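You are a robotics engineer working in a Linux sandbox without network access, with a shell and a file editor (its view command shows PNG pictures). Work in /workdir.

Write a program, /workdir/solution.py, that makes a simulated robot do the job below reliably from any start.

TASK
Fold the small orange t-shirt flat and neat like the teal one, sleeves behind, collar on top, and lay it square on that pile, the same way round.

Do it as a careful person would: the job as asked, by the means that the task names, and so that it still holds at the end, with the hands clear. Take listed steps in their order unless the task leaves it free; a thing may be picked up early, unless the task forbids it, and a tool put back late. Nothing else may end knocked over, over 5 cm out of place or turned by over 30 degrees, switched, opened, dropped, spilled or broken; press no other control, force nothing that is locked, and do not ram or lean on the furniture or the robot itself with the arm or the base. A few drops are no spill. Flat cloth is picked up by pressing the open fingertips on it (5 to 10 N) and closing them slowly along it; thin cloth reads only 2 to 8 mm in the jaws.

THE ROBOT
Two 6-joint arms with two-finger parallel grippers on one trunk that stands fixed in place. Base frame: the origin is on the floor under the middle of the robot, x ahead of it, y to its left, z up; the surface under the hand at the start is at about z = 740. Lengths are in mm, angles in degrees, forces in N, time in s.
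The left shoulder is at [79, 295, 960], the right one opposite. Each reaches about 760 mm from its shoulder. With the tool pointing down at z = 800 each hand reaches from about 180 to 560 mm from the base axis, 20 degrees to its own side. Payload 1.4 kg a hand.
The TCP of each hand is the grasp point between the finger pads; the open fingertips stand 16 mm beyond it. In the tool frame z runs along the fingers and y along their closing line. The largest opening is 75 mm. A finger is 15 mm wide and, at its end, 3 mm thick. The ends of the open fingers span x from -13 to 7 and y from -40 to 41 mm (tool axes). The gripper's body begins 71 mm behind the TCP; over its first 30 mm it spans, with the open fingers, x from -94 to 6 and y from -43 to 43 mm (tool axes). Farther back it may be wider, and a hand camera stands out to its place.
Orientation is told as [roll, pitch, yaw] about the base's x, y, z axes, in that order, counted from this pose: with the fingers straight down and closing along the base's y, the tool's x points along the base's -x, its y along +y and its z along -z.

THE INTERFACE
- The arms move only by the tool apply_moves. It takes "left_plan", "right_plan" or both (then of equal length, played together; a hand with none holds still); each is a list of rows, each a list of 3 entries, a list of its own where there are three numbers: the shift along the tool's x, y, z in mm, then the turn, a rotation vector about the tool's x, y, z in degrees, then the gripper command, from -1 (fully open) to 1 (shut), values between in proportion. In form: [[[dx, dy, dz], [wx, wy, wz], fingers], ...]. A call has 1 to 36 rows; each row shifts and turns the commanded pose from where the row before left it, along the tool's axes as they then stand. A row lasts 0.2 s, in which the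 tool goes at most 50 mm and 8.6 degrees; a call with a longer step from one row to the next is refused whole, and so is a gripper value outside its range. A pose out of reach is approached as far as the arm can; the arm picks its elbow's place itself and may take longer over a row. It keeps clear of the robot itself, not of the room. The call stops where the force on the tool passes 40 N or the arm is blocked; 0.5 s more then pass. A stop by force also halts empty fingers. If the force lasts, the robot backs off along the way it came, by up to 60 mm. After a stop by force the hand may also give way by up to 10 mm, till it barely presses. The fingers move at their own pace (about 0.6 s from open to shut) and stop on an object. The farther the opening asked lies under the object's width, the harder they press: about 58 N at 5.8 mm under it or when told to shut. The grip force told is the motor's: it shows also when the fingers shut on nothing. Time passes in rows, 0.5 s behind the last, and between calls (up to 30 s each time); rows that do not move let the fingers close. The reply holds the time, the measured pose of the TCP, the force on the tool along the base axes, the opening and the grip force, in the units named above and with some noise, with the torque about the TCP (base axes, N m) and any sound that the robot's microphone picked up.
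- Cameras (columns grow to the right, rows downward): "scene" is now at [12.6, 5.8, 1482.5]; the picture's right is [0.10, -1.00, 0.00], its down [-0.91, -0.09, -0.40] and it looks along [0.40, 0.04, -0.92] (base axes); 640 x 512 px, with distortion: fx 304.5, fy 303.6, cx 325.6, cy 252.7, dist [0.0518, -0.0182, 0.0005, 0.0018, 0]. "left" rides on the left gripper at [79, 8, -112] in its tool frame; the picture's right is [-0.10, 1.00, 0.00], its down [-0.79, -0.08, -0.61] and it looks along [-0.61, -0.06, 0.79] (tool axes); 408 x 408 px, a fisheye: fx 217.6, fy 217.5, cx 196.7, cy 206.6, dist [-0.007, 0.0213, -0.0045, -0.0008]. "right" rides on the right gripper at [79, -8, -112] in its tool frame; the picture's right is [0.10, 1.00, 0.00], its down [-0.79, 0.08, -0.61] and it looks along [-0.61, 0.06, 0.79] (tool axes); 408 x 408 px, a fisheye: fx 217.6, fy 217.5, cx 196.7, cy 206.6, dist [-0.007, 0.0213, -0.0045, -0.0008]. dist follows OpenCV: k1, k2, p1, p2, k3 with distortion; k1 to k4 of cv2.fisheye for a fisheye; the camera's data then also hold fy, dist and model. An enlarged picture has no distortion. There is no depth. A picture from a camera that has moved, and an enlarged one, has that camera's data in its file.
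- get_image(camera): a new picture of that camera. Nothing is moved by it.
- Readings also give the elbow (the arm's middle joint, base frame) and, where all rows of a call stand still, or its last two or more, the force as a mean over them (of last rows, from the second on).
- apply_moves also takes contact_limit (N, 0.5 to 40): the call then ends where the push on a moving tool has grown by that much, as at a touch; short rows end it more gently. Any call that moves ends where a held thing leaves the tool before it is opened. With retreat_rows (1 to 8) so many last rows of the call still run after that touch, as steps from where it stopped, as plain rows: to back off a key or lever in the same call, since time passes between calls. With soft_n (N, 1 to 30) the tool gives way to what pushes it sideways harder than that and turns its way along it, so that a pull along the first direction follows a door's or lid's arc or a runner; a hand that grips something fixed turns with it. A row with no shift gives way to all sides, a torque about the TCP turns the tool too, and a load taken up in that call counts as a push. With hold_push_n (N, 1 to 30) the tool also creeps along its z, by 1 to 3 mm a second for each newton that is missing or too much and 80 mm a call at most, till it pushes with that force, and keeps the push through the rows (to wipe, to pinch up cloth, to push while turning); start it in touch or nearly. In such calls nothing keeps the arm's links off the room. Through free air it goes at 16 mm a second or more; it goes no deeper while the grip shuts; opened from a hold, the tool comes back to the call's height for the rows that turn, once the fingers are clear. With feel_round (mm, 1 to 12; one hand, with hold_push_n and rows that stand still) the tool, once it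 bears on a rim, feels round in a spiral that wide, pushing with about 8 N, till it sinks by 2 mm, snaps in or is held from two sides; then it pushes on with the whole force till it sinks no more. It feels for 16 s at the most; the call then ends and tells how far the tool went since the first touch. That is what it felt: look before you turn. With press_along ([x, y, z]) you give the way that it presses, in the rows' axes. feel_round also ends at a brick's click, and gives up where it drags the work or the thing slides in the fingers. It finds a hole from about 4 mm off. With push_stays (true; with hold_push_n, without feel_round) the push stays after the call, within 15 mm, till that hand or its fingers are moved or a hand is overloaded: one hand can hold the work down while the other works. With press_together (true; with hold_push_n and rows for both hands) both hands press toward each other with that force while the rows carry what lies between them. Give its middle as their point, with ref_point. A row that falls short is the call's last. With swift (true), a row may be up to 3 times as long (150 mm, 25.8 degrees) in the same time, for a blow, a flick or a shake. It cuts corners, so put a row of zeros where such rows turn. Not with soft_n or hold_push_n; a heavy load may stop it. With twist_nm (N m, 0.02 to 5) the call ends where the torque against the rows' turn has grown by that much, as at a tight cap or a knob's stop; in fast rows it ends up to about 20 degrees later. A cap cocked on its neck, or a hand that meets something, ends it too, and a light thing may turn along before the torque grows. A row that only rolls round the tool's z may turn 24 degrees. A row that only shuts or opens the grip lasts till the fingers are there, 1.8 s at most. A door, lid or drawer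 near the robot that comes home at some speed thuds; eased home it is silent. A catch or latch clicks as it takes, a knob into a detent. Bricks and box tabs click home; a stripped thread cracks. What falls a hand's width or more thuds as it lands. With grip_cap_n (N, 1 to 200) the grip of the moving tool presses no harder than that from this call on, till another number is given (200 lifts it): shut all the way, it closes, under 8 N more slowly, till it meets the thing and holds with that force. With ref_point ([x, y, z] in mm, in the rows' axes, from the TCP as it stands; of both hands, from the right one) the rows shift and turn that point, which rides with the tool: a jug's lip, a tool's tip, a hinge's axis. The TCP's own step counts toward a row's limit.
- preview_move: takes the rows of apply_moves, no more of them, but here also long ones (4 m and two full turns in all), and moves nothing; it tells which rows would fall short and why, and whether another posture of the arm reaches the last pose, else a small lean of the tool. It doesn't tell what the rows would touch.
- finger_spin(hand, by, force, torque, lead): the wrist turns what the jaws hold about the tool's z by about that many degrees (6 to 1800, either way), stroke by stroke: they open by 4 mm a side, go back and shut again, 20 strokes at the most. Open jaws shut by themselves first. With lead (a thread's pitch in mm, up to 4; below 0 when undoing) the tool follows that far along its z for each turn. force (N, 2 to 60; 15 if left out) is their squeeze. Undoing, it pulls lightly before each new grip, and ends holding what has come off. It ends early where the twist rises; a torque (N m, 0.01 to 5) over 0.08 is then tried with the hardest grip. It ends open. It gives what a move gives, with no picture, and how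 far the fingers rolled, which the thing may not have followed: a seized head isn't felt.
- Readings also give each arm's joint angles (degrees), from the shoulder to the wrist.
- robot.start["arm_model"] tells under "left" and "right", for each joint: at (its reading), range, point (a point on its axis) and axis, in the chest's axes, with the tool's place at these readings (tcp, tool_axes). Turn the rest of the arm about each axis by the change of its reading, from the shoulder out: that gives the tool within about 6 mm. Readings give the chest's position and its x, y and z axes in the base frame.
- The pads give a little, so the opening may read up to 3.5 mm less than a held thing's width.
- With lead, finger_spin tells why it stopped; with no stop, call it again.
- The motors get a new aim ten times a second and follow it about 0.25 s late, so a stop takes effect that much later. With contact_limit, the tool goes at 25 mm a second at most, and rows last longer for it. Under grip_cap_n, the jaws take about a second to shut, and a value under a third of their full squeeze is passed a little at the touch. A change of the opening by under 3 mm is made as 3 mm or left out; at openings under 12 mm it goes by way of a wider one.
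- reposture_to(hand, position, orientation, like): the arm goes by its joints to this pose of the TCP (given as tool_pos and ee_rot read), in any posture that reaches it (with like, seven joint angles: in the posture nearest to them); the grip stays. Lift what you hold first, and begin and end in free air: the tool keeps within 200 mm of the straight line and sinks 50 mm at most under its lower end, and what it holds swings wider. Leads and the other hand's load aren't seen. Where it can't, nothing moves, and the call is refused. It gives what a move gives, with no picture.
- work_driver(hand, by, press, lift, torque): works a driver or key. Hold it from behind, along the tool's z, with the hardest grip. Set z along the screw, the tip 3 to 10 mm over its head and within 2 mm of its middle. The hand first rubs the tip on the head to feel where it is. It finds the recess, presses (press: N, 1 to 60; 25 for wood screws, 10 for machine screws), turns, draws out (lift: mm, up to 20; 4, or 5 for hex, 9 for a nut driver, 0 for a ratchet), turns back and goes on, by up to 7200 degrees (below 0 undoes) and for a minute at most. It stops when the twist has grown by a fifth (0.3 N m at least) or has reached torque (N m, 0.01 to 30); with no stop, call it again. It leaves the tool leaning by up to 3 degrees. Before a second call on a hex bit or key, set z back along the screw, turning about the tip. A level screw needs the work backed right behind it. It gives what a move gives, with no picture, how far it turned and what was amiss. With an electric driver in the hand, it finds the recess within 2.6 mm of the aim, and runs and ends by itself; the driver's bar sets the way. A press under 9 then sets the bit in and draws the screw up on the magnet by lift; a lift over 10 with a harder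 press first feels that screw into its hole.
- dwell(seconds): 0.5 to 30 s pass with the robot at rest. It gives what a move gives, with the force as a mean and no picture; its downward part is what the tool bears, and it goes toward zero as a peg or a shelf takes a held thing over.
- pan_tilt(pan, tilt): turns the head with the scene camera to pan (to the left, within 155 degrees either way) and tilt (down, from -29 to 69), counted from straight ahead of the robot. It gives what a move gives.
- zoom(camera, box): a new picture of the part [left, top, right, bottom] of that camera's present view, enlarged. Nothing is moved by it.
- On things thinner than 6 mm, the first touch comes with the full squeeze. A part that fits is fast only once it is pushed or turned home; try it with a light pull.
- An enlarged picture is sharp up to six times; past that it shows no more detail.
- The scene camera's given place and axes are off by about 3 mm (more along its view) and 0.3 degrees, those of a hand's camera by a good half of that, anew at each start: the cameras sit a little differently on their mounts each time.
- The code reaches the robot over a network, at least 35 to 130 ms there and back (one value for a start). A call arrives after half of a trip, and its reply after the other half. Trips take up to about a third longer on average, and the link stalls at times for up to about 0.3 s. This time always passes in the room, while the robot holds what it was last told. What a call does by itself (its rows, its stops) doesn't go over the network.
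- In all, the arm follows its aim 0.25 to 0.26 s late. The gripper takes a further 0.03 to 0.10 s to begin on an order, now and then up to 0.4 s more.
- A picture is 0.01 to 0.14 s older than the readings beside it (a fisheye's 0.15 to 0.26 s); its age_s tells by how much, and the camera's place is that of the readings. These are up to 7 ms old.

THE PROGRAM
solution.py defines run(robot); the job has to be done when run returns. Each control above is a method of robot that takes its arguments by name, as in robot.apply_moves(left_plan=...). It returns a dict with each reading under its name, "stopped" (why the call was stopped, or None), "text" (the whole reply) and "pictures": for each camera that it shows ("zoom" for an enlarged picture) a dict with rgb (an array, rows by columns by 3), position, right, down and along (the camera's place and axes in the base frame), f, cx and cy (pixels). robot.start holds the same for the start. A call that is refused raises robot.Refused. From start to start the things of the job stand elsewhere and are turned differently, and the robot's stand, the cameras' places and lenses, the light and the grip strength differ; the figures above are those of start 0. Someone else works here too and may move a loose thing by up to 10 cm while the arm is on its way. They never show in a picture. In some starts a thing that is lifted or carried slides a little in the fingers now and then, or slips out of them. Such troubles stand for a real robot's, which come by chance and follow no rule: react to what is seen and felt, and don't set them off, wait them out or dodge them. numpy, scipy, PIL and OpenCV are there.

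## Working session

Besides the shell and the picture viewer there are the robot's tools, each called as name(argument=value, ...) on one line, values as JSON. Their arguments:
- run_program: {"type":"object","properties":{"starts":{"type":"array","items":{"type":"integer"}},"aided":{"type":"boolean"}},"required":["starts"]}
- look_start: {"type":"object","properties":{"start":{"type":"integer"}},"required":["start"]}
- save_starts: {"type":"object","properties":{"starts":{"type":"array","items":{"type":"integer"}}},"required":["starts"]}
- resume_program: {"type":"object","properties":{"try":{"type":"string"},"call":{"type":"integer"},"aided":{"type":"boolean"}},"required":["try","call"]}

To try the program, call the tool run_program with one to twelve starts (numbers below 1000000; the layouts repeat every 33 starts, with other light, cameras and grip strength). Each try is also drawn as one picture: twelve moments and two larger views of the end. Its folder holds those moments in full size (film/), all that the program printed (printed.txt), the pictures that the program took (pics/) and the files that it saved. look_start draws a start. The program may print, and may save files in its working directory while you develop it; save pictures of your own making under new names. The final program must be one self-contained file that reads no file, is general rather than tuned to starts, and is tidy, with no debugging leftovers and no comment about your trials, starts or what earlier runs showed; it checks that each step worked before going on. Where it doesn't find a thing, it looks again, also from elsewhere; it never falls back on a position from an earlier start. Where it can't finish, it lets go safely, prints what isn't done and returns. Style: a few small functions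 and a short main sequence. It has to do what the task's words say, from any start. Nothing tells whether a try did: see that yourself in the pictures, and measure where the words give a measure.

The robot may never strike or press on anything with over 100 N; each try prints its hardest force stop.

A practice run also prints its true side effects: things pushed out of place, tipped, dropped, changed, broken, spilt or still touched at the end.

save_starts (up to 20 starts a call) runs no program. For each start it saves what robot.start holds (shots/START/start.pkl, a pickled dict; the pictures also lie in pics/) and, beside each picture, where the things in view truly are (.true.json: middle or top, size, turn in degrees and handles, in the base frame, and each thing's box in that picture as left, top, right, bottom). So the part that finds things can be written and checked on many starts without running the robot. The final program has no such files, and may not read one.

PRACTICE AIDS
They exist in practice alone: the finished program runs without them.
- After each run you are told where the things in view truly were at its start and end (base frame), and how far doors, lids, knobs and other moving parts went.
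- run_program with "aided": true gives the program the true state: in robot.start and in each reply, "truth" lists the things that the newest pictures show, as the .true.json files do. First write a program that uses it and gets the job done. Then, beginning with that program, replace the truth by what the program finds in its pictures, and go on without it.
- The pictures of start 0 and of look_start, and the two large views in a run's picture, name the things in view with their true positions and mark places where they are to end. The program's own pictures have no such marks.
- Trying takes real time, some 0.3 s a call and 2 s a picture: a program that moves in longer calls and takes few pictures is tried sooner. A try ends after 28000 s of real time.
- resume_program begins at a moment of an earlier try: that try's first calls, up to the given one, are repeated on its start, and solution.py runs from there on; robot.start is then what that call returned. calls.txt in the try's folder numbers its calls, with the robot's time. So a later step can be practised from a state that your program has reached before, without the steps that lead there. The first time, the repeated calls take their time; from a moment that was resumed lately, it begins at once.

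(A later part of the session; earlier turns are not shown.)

View /workdir/dev/a.png

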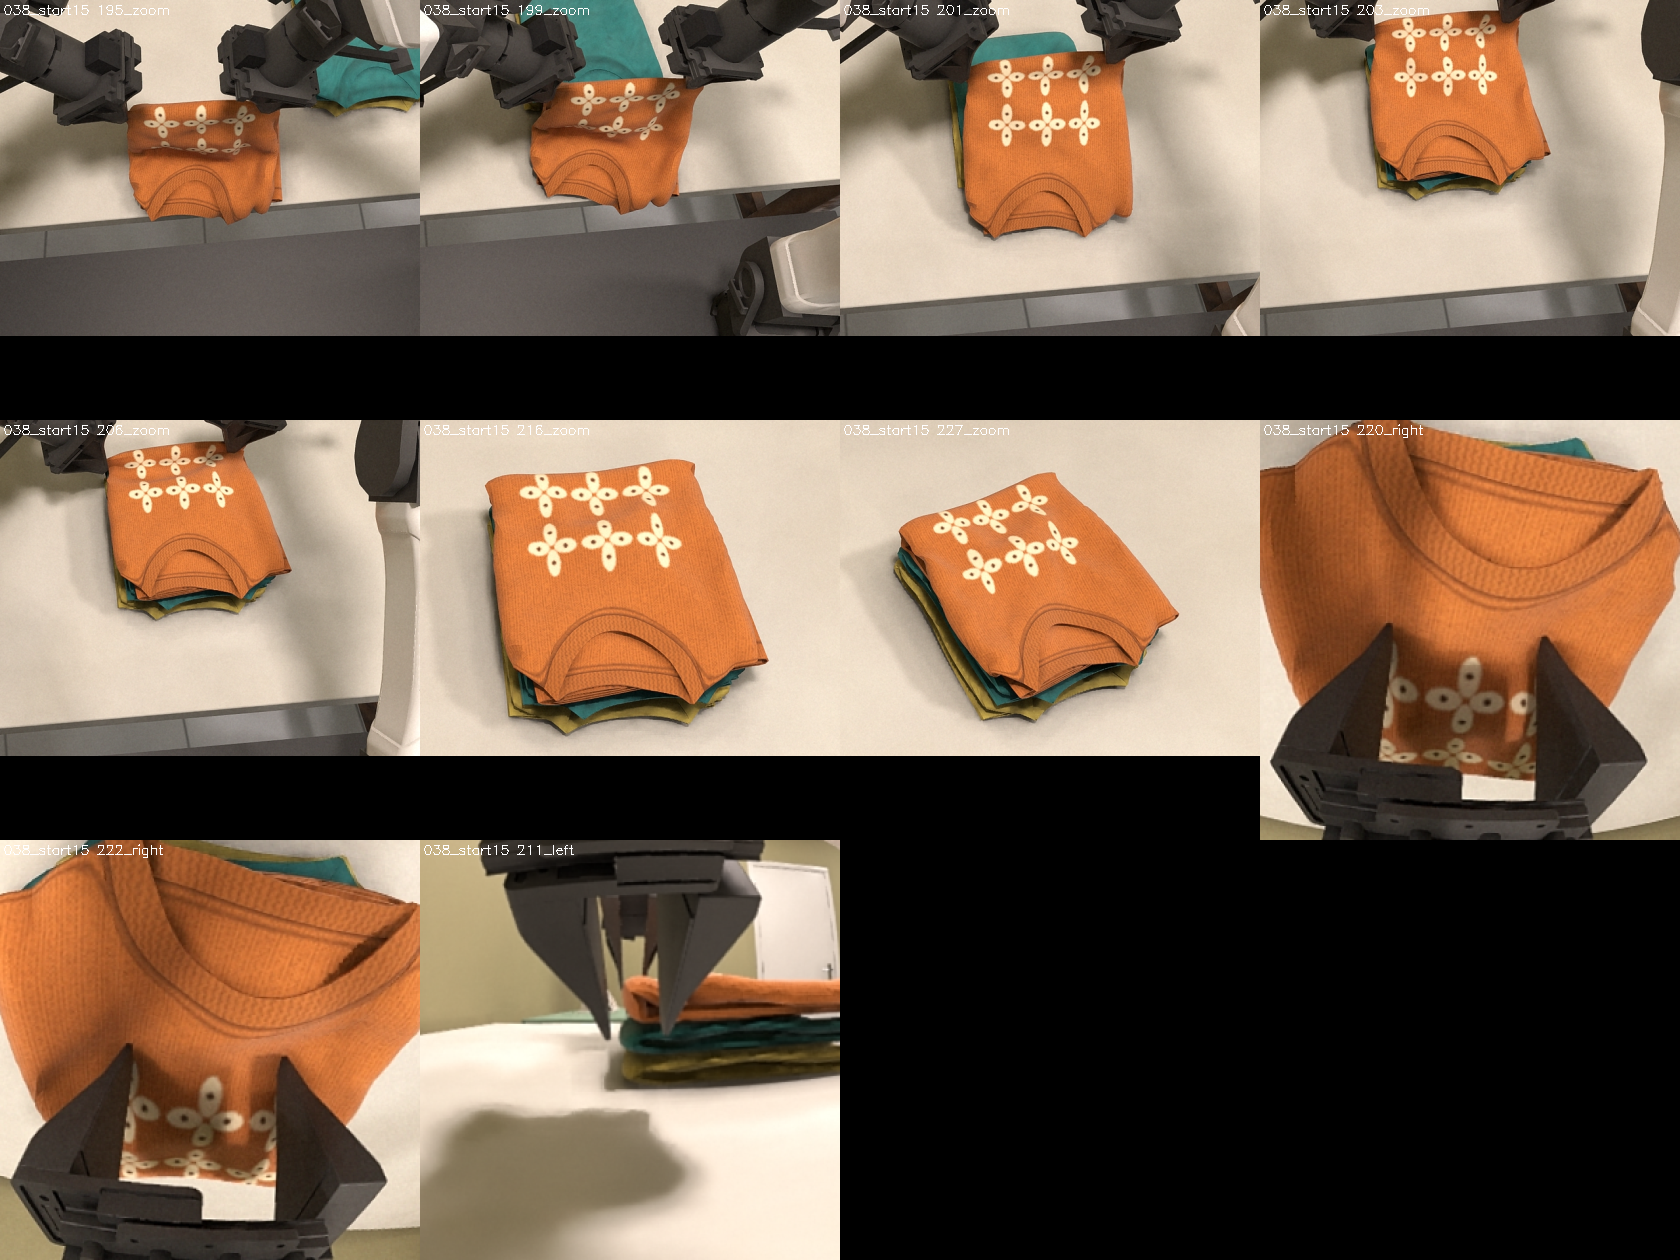

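```bash
cd /workdir; ls dev; wc -l dev/*.py; cat dev/core.py
```

```text
a.png
b.png
cmp.py
core.py
dbg.py
e1.py
e2.py
e3.py
e4.py
exp.py
exp_collar.py
exp_drag.py
exp_fold.py
exp_t1.py
exp_tow.py
exp_two.py
keys.py
lib0.py
lib1.py
lib2.py
log.py
log.txt
m1.py
mk.sh
mont.py
ov.py
ov0.png
ov1.png
ov2.png
piles.json
piles_all.json
sel.py
show.py
steps.py
steps_old.py
steps_tow.py
t1.py
t2.py
t3.py
t4.py
t5.py
t6.py
t7.py
t8.py
tops.py
tv.png
tv.py
util.py
var.py
    20 dev/cmp.py
   312 dev/core.py
    44 dev/dbg.py
    78 dev/e1.py
    65 dev/e2.py
    32 dev/e3.py
    30 dev/e4.py
   152 dev/exp.py
   115 dev/exp_collar.py
    63 dev/exp_drag.py
   116 dev/exp_fold.py
    72 dev/exp_t1.py
   152 dev/exp_tow.py
   121 dev/exp_two.py
     4 dev/keys.py
    35 dev/lib0.py
   107 dev/lib1.py
    42 dev/lib2.py
     4 dev/log.py
    20 dev/m1.py
    19 dev/mont.py
    15 dev/ov.py
    17 dev/sel.py
    18 dev/show.py
   248 dev/steps.py
   225 dev/steps_old.py
   294 dev/steps_tow.py
    10 dev/t1.py
    21 dev/t2.py
    15 dev/t3.py
    13 dev/t4.py
    13 dev/t5.py
    50 dev/t6.py
    24 dev/t7.py
     7 dev/t8.py
    26 dev/tops.py
    15 dev/tv.py
     8 dev/util.py
     4 dev/var.py
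  2626 total
import cv2
import numpy as np
from scipy.spatial import cKDTree
from scipy.spatial.transform import Rotation

HANDS = ("left", "right")
SHOULDER = {"left": np.array([60.0, 300.0, 960.0]), "right": np.array([60.0, -300.0, 960.0])}
TABLE = 740.0
UP = np.array([0.0, 0.0, 1.0])
DOWN = np.diag([-1.0, 1.0, -1.0])
TIP = 16.0
PILE_HEIGHT = 42.0

# Half of the shirt's outline: (distance from the hem, distance from the middle line).
PATTERN = [(0, 166), (263, 166), (247, 204), (337, 259), (400, 165), (440, 67), (450, 54), (439, 30), (435, 0)]
LENGTH = 450.0


class Trouble(Exception):
    """A step did not work and cannot be mended."""


# ---------------------------------------------------------------- geometry

def unit(deg):
    return np.array([np.cos(np.radians(deg)), np.sin(np.radians(deg)), 0.0])


def heading(vec):
    return np.degrees(np.arctan2(vec[1], vec[0]))


def wrap(deg):
    return (deg + 180) % 360 - 180


def turn(axis, deg):
    return Rotation.from_rotvec(np.asarray(axis, float) * np.radians(deg)).as_matrix()


def tool(yaw, pitch=0.0, roll=0.0):
    """Tool axes; pitch points the fingers along the heading yaw, roll to the left of it."""
    return turn(UP, yaw) @ turn([1, 0, 0], roll) @ turn([0, 1, 0], -pitch) @ DOWN


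class Frame:
    """Axes on the table: s runs toward a garment's collar, v to the left of that."""

    def __init__(self, origin, angle):
        self.origin, self.angle = np.array([origin[0], origin[1], TABLE]), angle
        self.s, self.v = unit(angle), unit(angle + 90)

    def at(self, s, v, z=0.0):
        return self.origin + np.multiply(s, self.s) + v * self.v + z * UP

    def local(self, points):
        d = np.asarray(points)[..., :2] - self.origin[:2]
        return np.stack([d @ self.s[:2], d @ self.v[:2]], -1)


def joints(hand, tip, axes):
    """Stretch (mm) of the arm and its joint angles for a fingertip pose."""
    x, z = axes[:, 0], axes[:, 2]
    wrist = tip - 182.4 * z - 43.7 * x - SHOULDER[hand]
    out, side = unit(heading(wrist)), unit(heading(wrist) + 90)
    pitch = np.arctan2(z @ out, -z[2])
    r, h = wrist @ out - 20 - 74 * np.sin(pitch), wrist[2] + 74 * np.cos(pitch)
    bend = np.arccos(np.clip((r * r + h * h - 264.0 ** 2 - 252.3 ** 2) / (2 * 264.0 * 252.3), -1, 1))
    upper = np.arctan2(r, h) - np.arctan2(252.3 * np.sin(bend), 264.0 + 252.3 * np.cos(bend))
    elbow = bend + np.radians(13.8)
    rest = -out * np.cos(pitch) - UP * np.sin(pitch)
    spin = np.arctan2(np.cross(x, rest) @ z, rest @ x)
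    return np.hypot(r, h), np.degrees([upper, elbow, np.pi - pitch - upper - elbow, np.arcsin(z @ side), spin])


def margin(hand, tip, axes):
    """How far a pose lies inside the arm's limits; negative when it is out of reach."""
    stretch, q = joints(hand, tip, axes)
    return min((510 - stretch) / 2, *(np.array([118, 172, 88, 88, 118]) - np.abs(q)))


def lean(hand, tip, axes, about=None):
    """The axes, leaned outward (about a given line, if any) as little as is needed to reach the point."""
    side = unit(heading(tip - SHOULDER[hand]) - 90)
    about = side if about is None else about * np.sign(about @ side)
    return max((turn(about, a) @ axes for a in range(0, 71, 2)), key=lambda o: min(margin(hand, tip, o), 4))


# ---------------------------------------------------------------- seeing

def project(pic, points):
    d = np.asarray(points, float) - pic["position"]
    depth = np.maximum(d @ pic["along"], 1.0)
    x, y = d @ pic["right"] / depth, d @ pic["down"] / depth
    k = pic.get("dist")
    if pic.get("model") == "fisheye":
        r = np.hypot(x, y) + 1e-9
        t = np.arctan(r)
        scale = t * (1 + k[0] * t ** 2 + k[1] * t ** 4 + k[2] * t ** 6 + k[3] * t ** 8) / r
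        x, y = x * scale, y * scale
    elif k is not None:
        r2 = np.minimum(x * x + y * y, 3.0)
        scale = 1 + k[0] * r2 + k[1] * r2 ** 2 + k[4] * r2 ** 3
        x, y = (x * scale + 2 * k[2] * x * y + k[3] * (r2 + 2 * x * x),
                y * scale + k[2] * (r2 + 2 * y * y) + 2 * k[3] * x * y)
    return np.stack([pic["f"] * x + pic["cx"], pic.get("fy", pic["f"]) * y + pic["cy"]], -1)


def top_view(pic, centre, half, height, step=1.0):
    """The picture as seen from above on a level plane; rows run along x, columns along y."""
    offsets = np.arange(-half, half + step / 2, step)
    x, y = np.meshgrid(centre[0] + offsets, centre[1] + offsets, indexing="ij")
    uv = project(pic, np.dstack([x, y, np.full_like(x, TABLE + height)])).astype(np.float32)
    rgb = cv2.GaussianBlur(pic["rgb"].astype(np.float32), (0, 0), 0.7)
    pale = rgb.min(2)
    white = rgb[pale >= np.percentile(pale, 90)].mean(0)
    return cv2.remap(rgb * (200 / white), uv[..., 0], uv[..., 1], cv2.INTER_LINEAR)


def colour_mask(rgb, colour):
    r, g, b = np.moveaxis(rgb, -1, 0)
    if colour == "orange":
        return ((r - g) > 0.15 * (r + g) + 2) & ((r - b) > 0.25 * (r + b))
    return ((g - r) > 0.2 * (r + g) + 2) & (b > 0.7 * g)


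def outline(pic, colour, centre, half, height, step=1.0):
    """Outline (base x, y) of the largest patch of that colour, or None."""
    mask = colour_mask(top_view(pic, centre, half, height, step), colour).astype(np.uint8)
    mask = cv2.morphologyEx(mask, cv2.MORPH_OPEN, np.ones((3, 3), np.uint8))
    mask = cv2.morphologyEx(mask, cv2.MORPH_CLOSE, np.ones((5, 5), np.uint8))
    found = max(cv2.findContours(mask, cv2.RETR_EXTERNAL, cv2.CHAIN_APPROX_NONE)[0], key=cv2.contourArea, default=None)
    if found is None or cv2.contourArea(found) * step ** 2 < 3000:
        return None
    return found[:, 0, ::-1] * step - half + np.asarray(centre[:2], float)


def pattern(v_low=-300.0, v_high=300.0, s_low=0.0):
    """Points along the outline that the shirt has when it is folded at these lines."""
    half = np.array([(0, 0)] + PATTERN, float)
    corners = np.vstack([half, half[-2::-1] * [1, -1]])
    mask = np.zeros((480, 600), np.uint8)
    cv2.fillPoly(mask, [np.int32(corners[:, ::-1] + [300, 10])], 1)
    mask[:, :int(300 + v_low)] = mask[:, int(301 + v_high):] = mask[:int(10 + s_low)] = 0
    return cv2.findContours(mask, cv2.RETR_EXTERNAL, cv2.CHAIN_APPROX_NONE)[0][0][:, 0, ::-1] - [10.0, 300.0]


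def fit(model, points, angles):
    """The frame that lays the model outline best on the points, and the mean gap left."""
    tree, points, results = cKDTree(model), points[::3], []
    for angle in angles:
        frame = Frame(points.mean(0) - turn(UP, angle)[:2, :2] @ model.mean(0), angle)
        for _ in range(40):
            gap, nearest = tree.query(frame.local(points))
            weight = 1 / (1 + (gap / 8) ** 2)
            a, b = (p - np.average(p, 0, weight) for p in (model[nearest], points))
            angle = np.degrees(np.arctan2(weight @ (a[:, 0] * b[:, 1] - a[:, 1] * b[:, 0]), weight @ (a * b).sum(1)))
            frame = Frame(np.average(points - model[nearest] @ turn(UP, angle)[:2, :2].T, 0, weight), angle)
        results.append((frame, gap.mean()))
    return min(results, key=lambda r: r[1])


def edge(local, axis, sign, low, high):
    """Offset and slope of the outline's outermost side along that axis, between low and high on the other."""
    other = local[:, 1 - axis]
    spots = [x for x in np.arange(low, high + 1, 6.0) if np.any(np.abs(other - x) < 3)]
    if len(spots) < 4:
        raise Trouble("an edge of the cloth is not where it should be")
    reach = [sign * np.max(sign * local[np.abs(other - x) < 3, axis]) for x in spots]
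    return np.poly1d(np.polyfit(spots, reach, 1))


# ---------------------------------------------------------------- moving

class Arms:
    """Moves the fingertips through absolute poses and keeps track of what was commanded."""

    PARK = {"left": (np.array([270.0, 440.0, 980.0]), tool(25)), "right": (np.array([130.0, -600.0, 980.0]), tool(-70))}

    def __init__(self, robot):
        self.robot, self.reply = robot, robot.start
        self.aim = {h: self.pose(h) for h in HANDS}
        self.opening = {h: self.width(h) if self.width(h) > 30 or self.reply[h + "_gripper_force"] < 5 else 0.0 for h in HANDS}
        self.scene, self.drifts = None, []

    def pose(self, hand):
        axes = Rotation.from_euler("xyz", self.reply[hand + "_ee_rot"], degrees=True).as_matrix() @ DOWN
        return np.array(self.reply[hand + "_tool_pos"]) + TIP * axes[:, 2], axes

    def width(self, hand):
        return self.reply[hand + "_grip_width"]

    def rows(self, hand, count, tip, axes, opening=None):
        start, now = self.aim[hand]
        spin = Rotation.from_matrix(now.T @ axes).as_rotvec() / count
        self.opening[hand] = self.opening[hand] if opening is None else opening
        grip, rows = float(np.clip(1 - self.opening[hand] / 37.5, -1, 1)), []
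        for _ in range(count):
            then = now @ Rotation.from_rotvec(spin).as_matrix()
            shift = (tip - start) / count - TIP * (then[:, 2] - now[:, 2])
            rows.append([(now.T @ shift).tolist(), np.degrees(spin).tolist(), grip])
            now = then
        self.aim[hand] = (np.array(tip, float), axes)
        return rows

    def move(self, paths, step=45.0, **options):
        """paths: for each hand a list of (fingertip, axes[, opening]). False if the move was stopped."""
        plans = {h: [] for h in paths}
        for goals in zip(*paths.values()):
            count = 1
            for hand, (tip, axes, *_) in zip(paths, goals):
                swing = np.degrees(Rotation.from_matrix(self.aim[hand][1].T @ axes).magnitude())
                count = max(count, int(np.ceil(max(np.linalg.norm(tip - self.aim[hand][0]) / step, swing / 8.4))))
            for hand, goal in zip(paths, goals):
                plans[hand] += self.rows(hand, count, *goal)
        for i in range(0, max(map(len, plans.values())), 36):
            self.reply = self.robot.apply_moves(**{h + "_plan": p[i:i + 36] for h, p in plans.items()}, **options)
            if self.reply["stopped"] or "out of reach" in self.reply["text"]:
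                self.aim.update({h: self.pose(h) for h in paths})
                return False
        return True

    def shift(self, shifts, step=45.0, **options):
        return self.move({h: [(self.aim[h][0] + d, self.aim[h][1])] for h, d in shifts.items()}, step, **options)

    def grip(self, hands, opening):
        """Opens or shuts the jaws and waits for them."""
        self.move({h: [(*self.aim[h], opening)] * (1 if opening else 2) for h in hands}, grip_cap_n=CFG["cap"])

    def press(self, hands, firm=1.0, height=0.0):
        """Lowers the fingertips onto the work till the soft joints have given way by a set amount."""
        self.shift({h: UP * (TABLE + height - 2 - self.aim[h][0][2]) for h in hands}, step=12)
        for _ in range(2):
            give = {h: firm * (6 + np.linalg.norm((self.aim[h][0] - SHOULDER[h])[:2]) / 40) for h in hands}
            more = {h: give[h] - (self.pose(h)[0][2] - self.aim[h][0][2]) for h in hands}
            if max(more.values()) < 3:
                break
            self.shift({h: -UP * max(more[h], 0) for h in hands}, step=12)

    def rise(self, hands, height=100.0):
        goals = {h: np.append(self.aim[h][0][:2], TABLE + height) for h in hands}
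        self.move({h: [(p, lean(h, p, self.aim[h][1]))] for h, p in goals.items()}, step=30)

    def swing(self, goals, opening=None):
        """Takes the hands through free air to the poses, each on a curve round its own shoulder."""
        paths = {}
        for hand, (tip, axes) in goals.items():
            (a, start), base = self.aim[hand], SHOULDER[hand]
            polar = np.array([[np.linalg.norm((p - base)[:2]), heading(p - base), p[2] - base[2]] for p in (a, tip)])
            spin = Rotation.from_matrix((turn(UP, -polar[0, 1]) @ start).T @ turn(UP, -polar[1, 1]) @ axes).as_rotvec()
            paths[hand] = []
            for t in (0.25, 0.5, 0.75, 1.0):
                r, bearing, z = polar[0] + t * (polar[1] - polar[0])
                p = base + r * unit(bearing) + z * UP
                o = turn(UP, bearing - polar[0, 1]) @ start @ Rotation.from_rotvec(t * spin).as_matrix()
                paths[hand].append((p, lean(hand, p, o), opening[hand] if isinstance(opening, dict) else opening))
        return self.move(paths)

    def approach(self, poses, opening, height):
        """Brings the fingertips from above to that height over the poses."""
        self.swing({h: (p + 100 * UP, axes) for h, (p, axes) in poses.items()}, opening)
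        self.move({h: [(p + height * UP, lean(h, p + height * UP, axes, axes[:, 1]))] for h, (p, axes) in poses.items()})

    def park(self, hands=HANDS):
        self.swing({h: self.PARK[h] for h in hands})
        self.aim.update({h: self.pose(h) for h in hands if np.linalg.norm(self.pose(h)[0] - self.aim[h][0]) > 15})

    def drift(self):
        """How far the hands found the cloth from where the scene camera puts it."""
        return np.mean(self.drifts, 0) if self.drifts else np.zeros(2)

    def picture(self, camera):
        return self.robot.get_image(camera=camera)["pictures"][camera]

    def close_up(self, centre, half, height=0.0):
        self.scene = self.scene or self.picture("scene")
        uv = project(self.scene, [[centre[0] + i, centre[1] + j, TABLE + height] for i in (-half, half) for j in (-half, half)])
        box = np.clip([uv.min(0), uv.max(0)], 0, np.array(self.scene["rgb"].shape[1::-1]) - 1)
        return self.robot.zoom(camera="scene", box=[int(x) for x in box.ravel()])["pictures"]["zoom"]


def find(arms, colour, height):
    """Outline of the garment of that colour: a look at the whole table, then a close one."""
    for pan in (None, 20, -35, -5):
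        if pan is not None:
            arms.robot.pan_tilt(pan=pan, tilt=62)
        arms.scene = arms.picture("scene")
        rough = outline(arms.scene, colour, (500, -100), 750, height, step=4.0)
        if rough is not None:
            centre, half = (rough.max(0) + rough.min(0)) / 2, np.ceil(np.ptp(rough, axis=0).max() / 2 + 30)
            fine = outline(arms.close_up(centre, half, height), colour, centre, half, height)
            if fine is not None:
                return fine + arms.drift()
    raise Trouble(f"the {colour} shirt is not in view")


def hand_offset(arms, hand, points, spot):
    """How far the hand, standing on the cloth, is from the spot, judged by the outline in its own picture."""
    half, reach = 45, 35
    tip = arms.pose(hand)[0]
    view = top_view(arms.picture(hand), tip, half, tip[2] - TABLE)
    cloth, level = colour_mask(view, "orange"), view.mean(2)
    bare = ~cloth & (level > 75)
    seen = cloth.astype(np.float32) - bare
    expected = -np.ones((2 * (half + reach) + 1,) * 2, np.float32)
    cv2.fillPoly(expected, [np.int32(np.round(points - spot[:2] + half + reach))[:, ::-1]], 1)
    score = cv2.matchTemplate(expected, seen, cv2.TM_CCORR) / max(np.abs(seen).sum(), 1)
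    offsets = reach - np.indices(score.shape)
    best = np.unravel_index(np.argmax(score - 2e-5 * (offsets ** 2).sum(0)), score.shape)
    if score[best] < 0.8 or min(cloth.mean(), bare.mean()) < 0.04:
        return None
    return np.append(offsets[:, best[0], best[1]], 0.0)
```

```bash
cd /workdir; cat dev/steps.py; cat dev/dbg.py; cat dev/var.py; cat dev/mk.sh
```

```text
# ---------------------------------------------------------------- handling the cloth

def slide(arms, frame, goal, spots, points, spread=0.0, low=(-np.inf, -np.inf), height=0.0):
    """Presses the hands on a thing and slides it from one frame to the other, keeping its outline beyond low."""
    hands, swing = list(spots), wrap(goal.angle - frame.angle)
    middle = np.mean(list(spots.values()), 0)
    start, end = frame.at(*middle, height), goal.at(*middle, height)
    shares = np.linspace(0, 1, int(max(abs(swing) / 7, np.linalg.norm(end - start) / 25, 2)) + 2)
    centres = [start + t * (end - start) for t in shares]
    for t, centre in zip(shares[1:], centres[1:]):
        centre[:2] = np.maximum(centre[:2], low - ((points - start[:2]) @ turn(UP, swing * t)[:2, :2].T).min(0))
    paths = {}
    for hand, spot in spots.items():
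        arm = frame.at(*spot, height) - start
        tips = [c + turn(UP, swing * t) @ (arm + spread * min(4 * t, 1) * unit(heading(arm))) for c, t in zip(centres, shares)]
        yaw = heading(tips[len(tips) // 2] - SHOULDER[hand]) - swing / 2
        paths[hand] = [(p, lean(hand, p, tool(yaw + swing * t), unit(yaw + swing * t + 90) if height else None)) for p, t in zip(tips, shares)]
    arms.approach({h: p[0] for h, p in paths.items()}, 75 if height else 0, 35)
    arms.press(hands, CFG["firm"] if height else 0.7, height)
    DBG("slide")
    arms.move({h: [(np.append(p[:2], arms.aim[h][0][2]), axes) for p, axes in path[1:]] for h, path in paths.items()})
    lag = {h: (arms.aim[h][0] - arms.pose(h)[0]) * [1, 1, 0] for h in hands}
    arms.shift(lag, step=20)
    DBG("slid")
    arms.shift({h: 30 * UP - lag[h] for h in hands}, step=20)
    arms.rise(hands, height + 100)
    arms.park(hands)


def pinch(arms, poses, opening, height, points=None):
    """Pinches up the cloth at the poses, guided by the hand cameras if its outline is given.

    Gives each hand's aiming offset, or None if a hand holds nothing."""
    arms.approach(poses, opening, height + 14)
    aims = {h: 2 * p - arms.pose(h)[0] for h, (p, _) in poses.items()}
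    hands, drift = list(poses), arms.drift()
    for last in (False, False, True):
        arms.move({h: [(np.append(aims[h][:2], TABLE + height + 14), arms.aim[h][1])] for h in hands})
        arms.press(hands)
        offsets = {h: (arms.pose(h)[0] - p) * [1, 1, 0] for h, (p, _) in poses.items()}
        misses = {h: -offsets[h] if points is None else hand_offset(arms, h, points, poses[h][0]) for h in hands}
        DBG("pressed %s" % {h: m if m is None else m[:2].round().tolist() for h, m in misses.items()})
        if points is not None:
            arms.drifts += [drift + (offsets[h] + m)[:2] for h, m in misses.items() if m is not None and (last or np.linalg.norm(m) <= 3.5)]
        hands = [h for h, m in misses.items() if m is not None and np.linalg.norm(m) > 3.5]
        if last or not hands:
            break
        aims.update({h: arms.aim[h][0] + misses[h] for h in hands})
        arms.shift({h: UP * (TABLE + height + 14 - arms.aim[h][0][2]) for h in hands})
    if points is None: DBG("blind", cams=HANDS)
    arms.grip(poses, 0)
    arms.shift({h: UP * (TABLE + 18 - arms.aim[h][0][2]) for h in poses})
    DBG("lifted %s" % arms.drift().round(1))
    if min(arms.width(h) for h in poses) < 1.0:
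        arms.grip(poses, opening)
        return None
    return offsets


def arc(start, end, rise, count=12, roundness=2.0):
    """Points on an arch from start to end: a flattened half circle, or more pointed if less round."""
    turns = np.linspace(0, np.pi, count + 1)[1:]
    heights = rise * (1 - np.abs(np.cos(turns)) ** roundness) ** (1 / roundness) + 8 * (turns < 2)
    return [start + (end - start) * (1 - np.cos(t)) / 2 + z * UP for t, z in zip(turns, heights)]


def fold_side(arms, frame, points, side, line):
    """Folds one side with its sleeve over at the line (v as a function of s), a hand at each end."""
    opening = CFG["opening"]
    inset = CFG["inset"] + opening / 2
    local = frame.local(points)
    seam = side * edge(local, 1, side, 15, 90)(14)
    hem = edge(local, 0, -1, *sorted((side * 110, side * 155)))(side * 150)
    depth = np.max(side * local[:, 1]) - CFG["cuff"]
    span = local[side * local[:, 1] > depth, 0]
    spots = {"right": (hem + 14, seam - inset), "left": ((span.min() + span.max()) / 2, depth - opening / 2)}
    poses, paths = {}, {}
    for hand, (s, v) in spots.items():
        fold = side * line(s)
        height = CFG["z"] + (4 if side < 0 and hand == "left" else 0)
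        start, end = frame.at(s, side * v), frame.at(s, side * (2 * (fold + CFG["slack"]) - v + opening / 2), height)
        tips = arc(start, end, 0.7 * (v - opening / 2 - fold))
        axes = max((tool(frame.angle + a) for a in (0, 180)), key=lambda o: min(margin(hand, p, o) for p in [start] + tips))
        poses[hand], paths[hand] = (start + 3 * axes[:, 0], axes), [(p + 3 * axes[:, 0], axes) for p in tips]
    offsets = pinch(arms, poses, opening, 4, points)
    if offsets is not None:
        arms.move({h: [(p + offsets[h], lean(h, p + offsets[h], axes, frame.s)) for p, axes in path] for h, path in paths.items()})
        DBG("over")
        arms.grip(HANDS, CFG["release"])
        ends = {h: arms.aim[h][0] - side * frame.v * d for h, d in (("left", CFG["sweep"]), ("right", CFG["sweep_r"]))}
        arms.move({h: [(p, lean(h, p, arms.aim[h][1], frame.s))] for h, p in ends.items()}, step=15)
    arms.rise(HANDS)
    arms.park()
    return offsets is not None


def fold_collar(arms, frame, points, deeper):
    """Takes the strip by its shoulders and folds the collar half over onto the hem half."""
    V = CFG["collar"]
    opening, slant = V["opening"], V["slant"]
    local = frame.local(points)
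    hem = edge(local, 0, -1, -70, 70)(0)
    line = (hem + LENGTH - 20) / 2
    poses, paths, wipes = {}, {}, {}
    for hand, side in (("left", 1), ("right", -1)):
        out = unit(side * slant)[:2]
        corner = np.array([V["s"], edge(local, 1, side, 330, 410)(415) - side * V["inset"]]) - deeper * out
        middle, inner = corner - out * opening / 2, corner - out * opening
        start, end = frame.at(*middle), frame.at(2 * line - inner[0] + V["short"], inner[1] + side * V["taut"], V["z"])
        path = []
        for t, p in zip(np.linspace(0, 1, 21), [start] + arc(start, end, V["rise"] * (inner[0] - line), 20, V["round"])):
            yaw = frame.angle - side * (90 - np.interp(t, [0, 0.5, 1], [slant, 0, -V["end"]]))
            towards = frame.angle - side * np.interp(t, [0, 0.4], [90 - slant, 90])
            axes = turn(unit(towards - 90), V["lean"]) @ tool(yaw)
            axes = lean(hand, p, axes, None if t else axes[:, 1])
            path.append((p + 3 * axes[:, 0], axes))
        poses[hand], paths[hand] = path[0], path[1:]
        wipes[hand] = -V["wipe"] * unit(frame.angle - side * V["wdir"]) - V["dip"] * UP
    offsets = pinch(arms, poses, opening, 7)
    if offsets is not None:
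        arms.move(paths)
        DBG("over", zoom=frame.at(110, 0), half=170)
        arms.grip(HANDS, 14)
        ends = {h: arms.aim[h][0] + wipes[h] for h in HANDS}
        arms.move({h: [(p, lean(h, p, arms.aim[h][1]))] for h, p in ends.items()}, step=15)
    arms.rise(HANDS)
    arms.park()
    return offsets is not None


def rectangle(points, angle):
    """Frame at the middle of a folded shirt, its s along the long sides and nearest to the angle, and its size."""
    turned = cv2.minAreaRect(points.astype(np.float32))[2]
    frame = Frame(points.mean(0), angle + (turned - angle + 45) % 90 - 45)
    left, right = (edge(frame.local(points), 1, side, -65, 75) for side in (1, -1))
    frame = Frame(frame.at(0, (left(0) + right(0)) / 2), frame.angle + np.degrees(np.arctan((left[1] + right[1]) / 2)))
    local = frame.local(points)
    return Frame(frame.at((local[:, 0].max() + local[:, 0].min()) / 2, 0), frame.angle), np.ptp(local, axis=0)


def corner_pose(hand, tip, angle, inward):
    """Pose of a hand on a corner of the packet's fold: closing across the fold, leaning away from the other hand."""
    side = 1 if hand == "left" else -1
    options = [(abs(a) + b + c, turn(unit(angle - 90), b) @ tool(angle - side * (90 - c), inward + a))
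               for a in range(-12, 13, 3) for b in range(0, 31, 5) for c in (0, 10, 20)]
    axes = min(options, key=lambda o: o[0] + 20 * max(0, 4 - margin(hand, tip, o[1])))[1]
    return tip + 3 * axes[:, 0], axes


def carry(arms, points, pile, length, deeper):
    """Takes the packet by the corners of its fold and draws it up onto the pile, its collar end trailing."""
    V = CFG["two"]
    box = rectangle(points, 0)[0]
    local = box.local(points)
    fold = edge(local, 0, 1, -70, 70)
    left, right = (edge(local, 1, side, 30, 95)(95) - side * V["inset"] for side in (1, -1))
    spots = {h: box.at(fold(v) + V["out"] - deeper - V["opening"] / 2, v) for h, v in (("left", left), ("right", right))}
    start = Frame((spots["left"] + spots["right"]) / 2, heading(spots["left"] - spots["right"]) - 90)
    end, span = Frame(pile.at(length / 2 - V["short"], 0), pile.angle), (left - right) / 2 + V["taut"]

    def through(frame, way, leans):
        return {h: [corner_pose(h, frame.at(s, side * span, z), frame.angle, inward) for s, z in way]
                for h, side, inward in zip(HANDS, (1, -1), leans)}

    held = pinch(arms, {h: corner_pose(h, spots[h], box.angle, inward) for h, inward in zip(HANDS, (38, 25))}, V["opening"], 20) is not None
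    if held:
        H = V["h"]
        arms.move(through(start, [(-15, 55), (-45, 95), (22 - H, H)], (38, 25)), step=20)
        ready = min(end.local(start.at(22 - H, 0))[0], -length)
        arms.move(through(end, [(ready, H)], (48, 18)), step=20)
        DBG("across", zoom=end.at(-250, 0), half=200)
        arms.move(through(end, [(-160, H), (-100, H), (-35, H), (-17, H - 24), (-5, H - 48), (0, V["z"])], (48, 18)), step=20)
        DBG("down")
        arms.grip(HANDS, 24)
        arms.shift({h: side * 35 * end.v + 12 * end.s + 12 * UP for h, side in zip(HANDS, (1, -1))}, step=12)
    arms.rise(HANDS, 170)
    arms.park()
    return held


def move_pile(arms, colour, height, goal, near):
    """Slides the pile till its top shirt, of that colour, lies at the goal; gives that shirt's frame and size."""
    for attempt in range(4):
        points = find(arms, colour, height - 6)
        frame, size = rectangle(points, 0)
        print(colour, frame.origin.round(), round(frame.angle, 1), size.round())
        if attempt == 3 or (np.linalg.norm(frame.origin - goal.origin) < near and abs(frame.angle - goal.angle) < 10):
            return frame, size
        slide(arms, frame, Frame(goal.origin, goal.angle + 0.2 * (goal.angle - frame.angle)), {"right": (0, 0)}, points, height=height)


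def report(frame, points, tag):
    local = frame.local(points)
    a = (250, 400) if local[:, 0].min() > 100 else (20, 240)
    print(tag, "frame", frame.origin[:2].round(), round(frame.angle, 1), "v+", edge(local, 1, 1, *a)(a).round(), "v-", edge(local, 1, -1, *a)(a).round(), "ext", local.min(0).round(), local.max(0).round())


def run(robot):
    arms = Arms(robot)
    SETUP(arms)
    robot.pan_tilt(pan=-5, tilt=62)
    half, stage = CFG["half"], CFG["stage"]
    if stage: arms.rise(HANDS, 220)
    arms.park()
    pile_y = find(arms, "teal", 36)[:, 1].max()
    if stage <= 0:
        points = find(arms, "orange", 3)
        frame, gap = fit(pattern(), points, range(0, 360, 30))
        y_hem = max(-175, pile_y + 50)
        goal = Frame((495, y_hem), 90)
        swing = wrap(goal.angle - frame.angle)
        d = CFG["radius"] * unit(90 - swing / 2 - frame.angle)[:2]
        slide(arms, frame, goal, {"left": (CFG["mid"], 0) + d, "right": (CFG["mid"], 0) - d}, points, CFG["spread"], (-np.inf, pile_y + 30))
        points = find(arms, "orange", 3)
        frame, gap = fit(pattern(), points, [goal.angle]); print("gap", gap); report(frame, points, "turned")
        if not fold_side(arms, frame, points, 1, lambda s: half): return
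        points = find(arms, "orange", 4)
        frame, gap = fit(pattern(v_high=half), points, [90]); report(frame, points, "near")
        slide(arms, frame, Frame((330, y_hem), 90), {"left": (340, CFG["sv"]), "right": (70, CFG["sv"])}, points)
        points = find(arms, "orange", 4)
        frame, gap = fit(pattern(v_high=half), points, [90]); report(frame, points, "slid")
        near = edge(frame.local(points), 1, 1, 20, 400)
        if not fold_side(arms, frame, points, -1, near - 2 * half): return
    if stage <= 1:
        points = find(arms, "orange", 7)
        frame, gap = fit(pattern(-half, half), points, [90]); report(frame, points, "strip")
        slide(arms, frame, Frame((220, 10), -2), {"left": (380, 0), "right": (50, 0)}, points, 2, (215, pile_y + 30))
    if stage <= 2:
        for deeper in (0, 6, 12):
            points = find(arms, "orange", 7)
            frame, gap = fit(pattern(-half, half), points, [0]); report(frame, points, "radial")
            if fold_collar(arms, frame, points, deeper): break
        else: return
    if CFG["stop"]: return
    home = rectangle(find(arms, "teal", 36), 0)[0]
    pile, size = move_pile(arms, "teal", PILE_HEIGHT, Frame((455, -228), np.clip(home.angle, -5, 10)), 18)
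    for deeper in (0, 6, 12):
        points = find(arms, "orange", 14)
        box, dims = rectangle(points, 0)
        print("packet", box.origin.round(), round(box.angle, 1), dims.round())
        if carry(arms, points, pile, size[0], deeper): break
    else: return
    points = find(arms, "orange", PILE_HEIGHT + 18)
    box, dims = rectangle(points, 0)
    print("LAID", pile.local(box.origin).round(), round(box.angle - pile.angle, 1), dims.round(), pile.local(points).min(0).round(), pile.local(points).max(0).round())
    box, dims = move_pile(arms, "orange", PILE_HEIGHT + 22, home, 25)
    print("HOME", home.local(box.origin).round(), round(box.angle - home.angle, 1), dims.round())

# ---- development hooks
import time, builtins, re
_log = open("log.txt", "w")
def print(*a, **k):
    builtins.print(*a, file=_log, flush=True, **k)
_T0 = time.time()
_A = []
CFG = dict(opening=33, inset=9, cuff=16, slack=7, half=86, cap=30, sweep=60, sweep_r=25, sv=30, z=14, release=14, radius=140, mid=245, spread=4, stage=0, stop=0, firm=0.7,
           collar=dict(opening=33, slant=50, s=427, inset=-2, short=24, taut=8, z=26, lean=34, wipe=40, end=20, wdir=35, dip=0, rise=0.75, round=2.0),
           two=dict(opening=33, out=3, inset=15, taut=3, z=58, h=130, short=12))
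def SETUP(arms):
    _A.append(arms)
    import os, re
    v = VAR.get("run%d" % int(re.findall(r"(\d+)_start", os.getcwd())[-1]), VAR.get(int(re.findall(r"start(\d+)", os.getcwd())[-1]), {}))
    print(v)
    for k, x in v.items():
        if isinstance(x, dict): CFG[k].update(x)
        else: CFG[k] = x
def DBG(tag, cams=(), zoom=None, half=280):
    A = _A[0]; r = A.reply
    s = "%s t=%.0f/%.0f" % (tag, r["t"], time.time() - _T0)
    for h in HANDS:
        p, R = A.pose(h)
        if np.linalg.norm(p - A.PARK[h][0]) < 30: continue
        s += " | %s %s e%s F%s w%s" % (h[0], np.round(p).astype(int), np.round(p - A.aim[h][0]).astype(int), np.round(r[h + "_wrist_force"]).astype(int), r[h + "_grip_width"])
    print(s)
    for h in cams: A.picture(h)
    if zoom is not None: A.close_up(zoom, half)
_move = Arms.move
def _checked(self, paths, *a, **k):
    for h, path in paths.items():
        m = [margin(h, g[0], g[1]) for g in path]
        if min(m) < 0:
            g = path[int(np.argmin(m))]
            print("  !! margin", h, np.round(g[0]), np.round(joints(h, *g[:2])[0]), np.round(joints(h, *g[:2])[1]))
    ok = _move(self, paths, *a, **k)
    if not ok: print("  stopped:", str(self.reply["stopped"])[:120], [l[:200] for l in self.reply["text"].split("\n") if "out of reach" in l])
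    else:
        for h in paths:
            e = self.pose(h)[0] - self.aim[h][0]
            if np.linalg.norm(e) > 36: print("  !! off", h, np.round(self.aim[h][0]), np.round(e), repr([l for l in self.reply["text"].split("\n") if not re.match(r"(left_|right_|t:|chest|head)", l)])[:260])
    return ok
Arms.move = _checked
_T = dict(rise=1.0, round=1.25)
VAR = {0: {}, 2: dict(collar=_T), 5: dict(collar=dict(inset=-6, taut=5)), 6: dict(collar=dict(inset=-6, taut=5, **_T)),
       11: dict(collar=_T), 14: {}, 16: dict(collar=dict(inset=-6, taut=5, **_T)), 18: dict(collar=dict(inset=-6, taut=5)),
       21: {}, 24: dict(collar=_T, firm=0.5), 25: dict(collar=dict(inset=-6, taut=5, **_T), firm=0.5), 32: dict(collar=dict(inset=-6, taut=5), firm=0.5)}
cd /workdir; cat dev/core.py dev/steps.py dev/var.py dev/dbg.py $@ > solution.py; python3 -m py_compile solution.py; date
```

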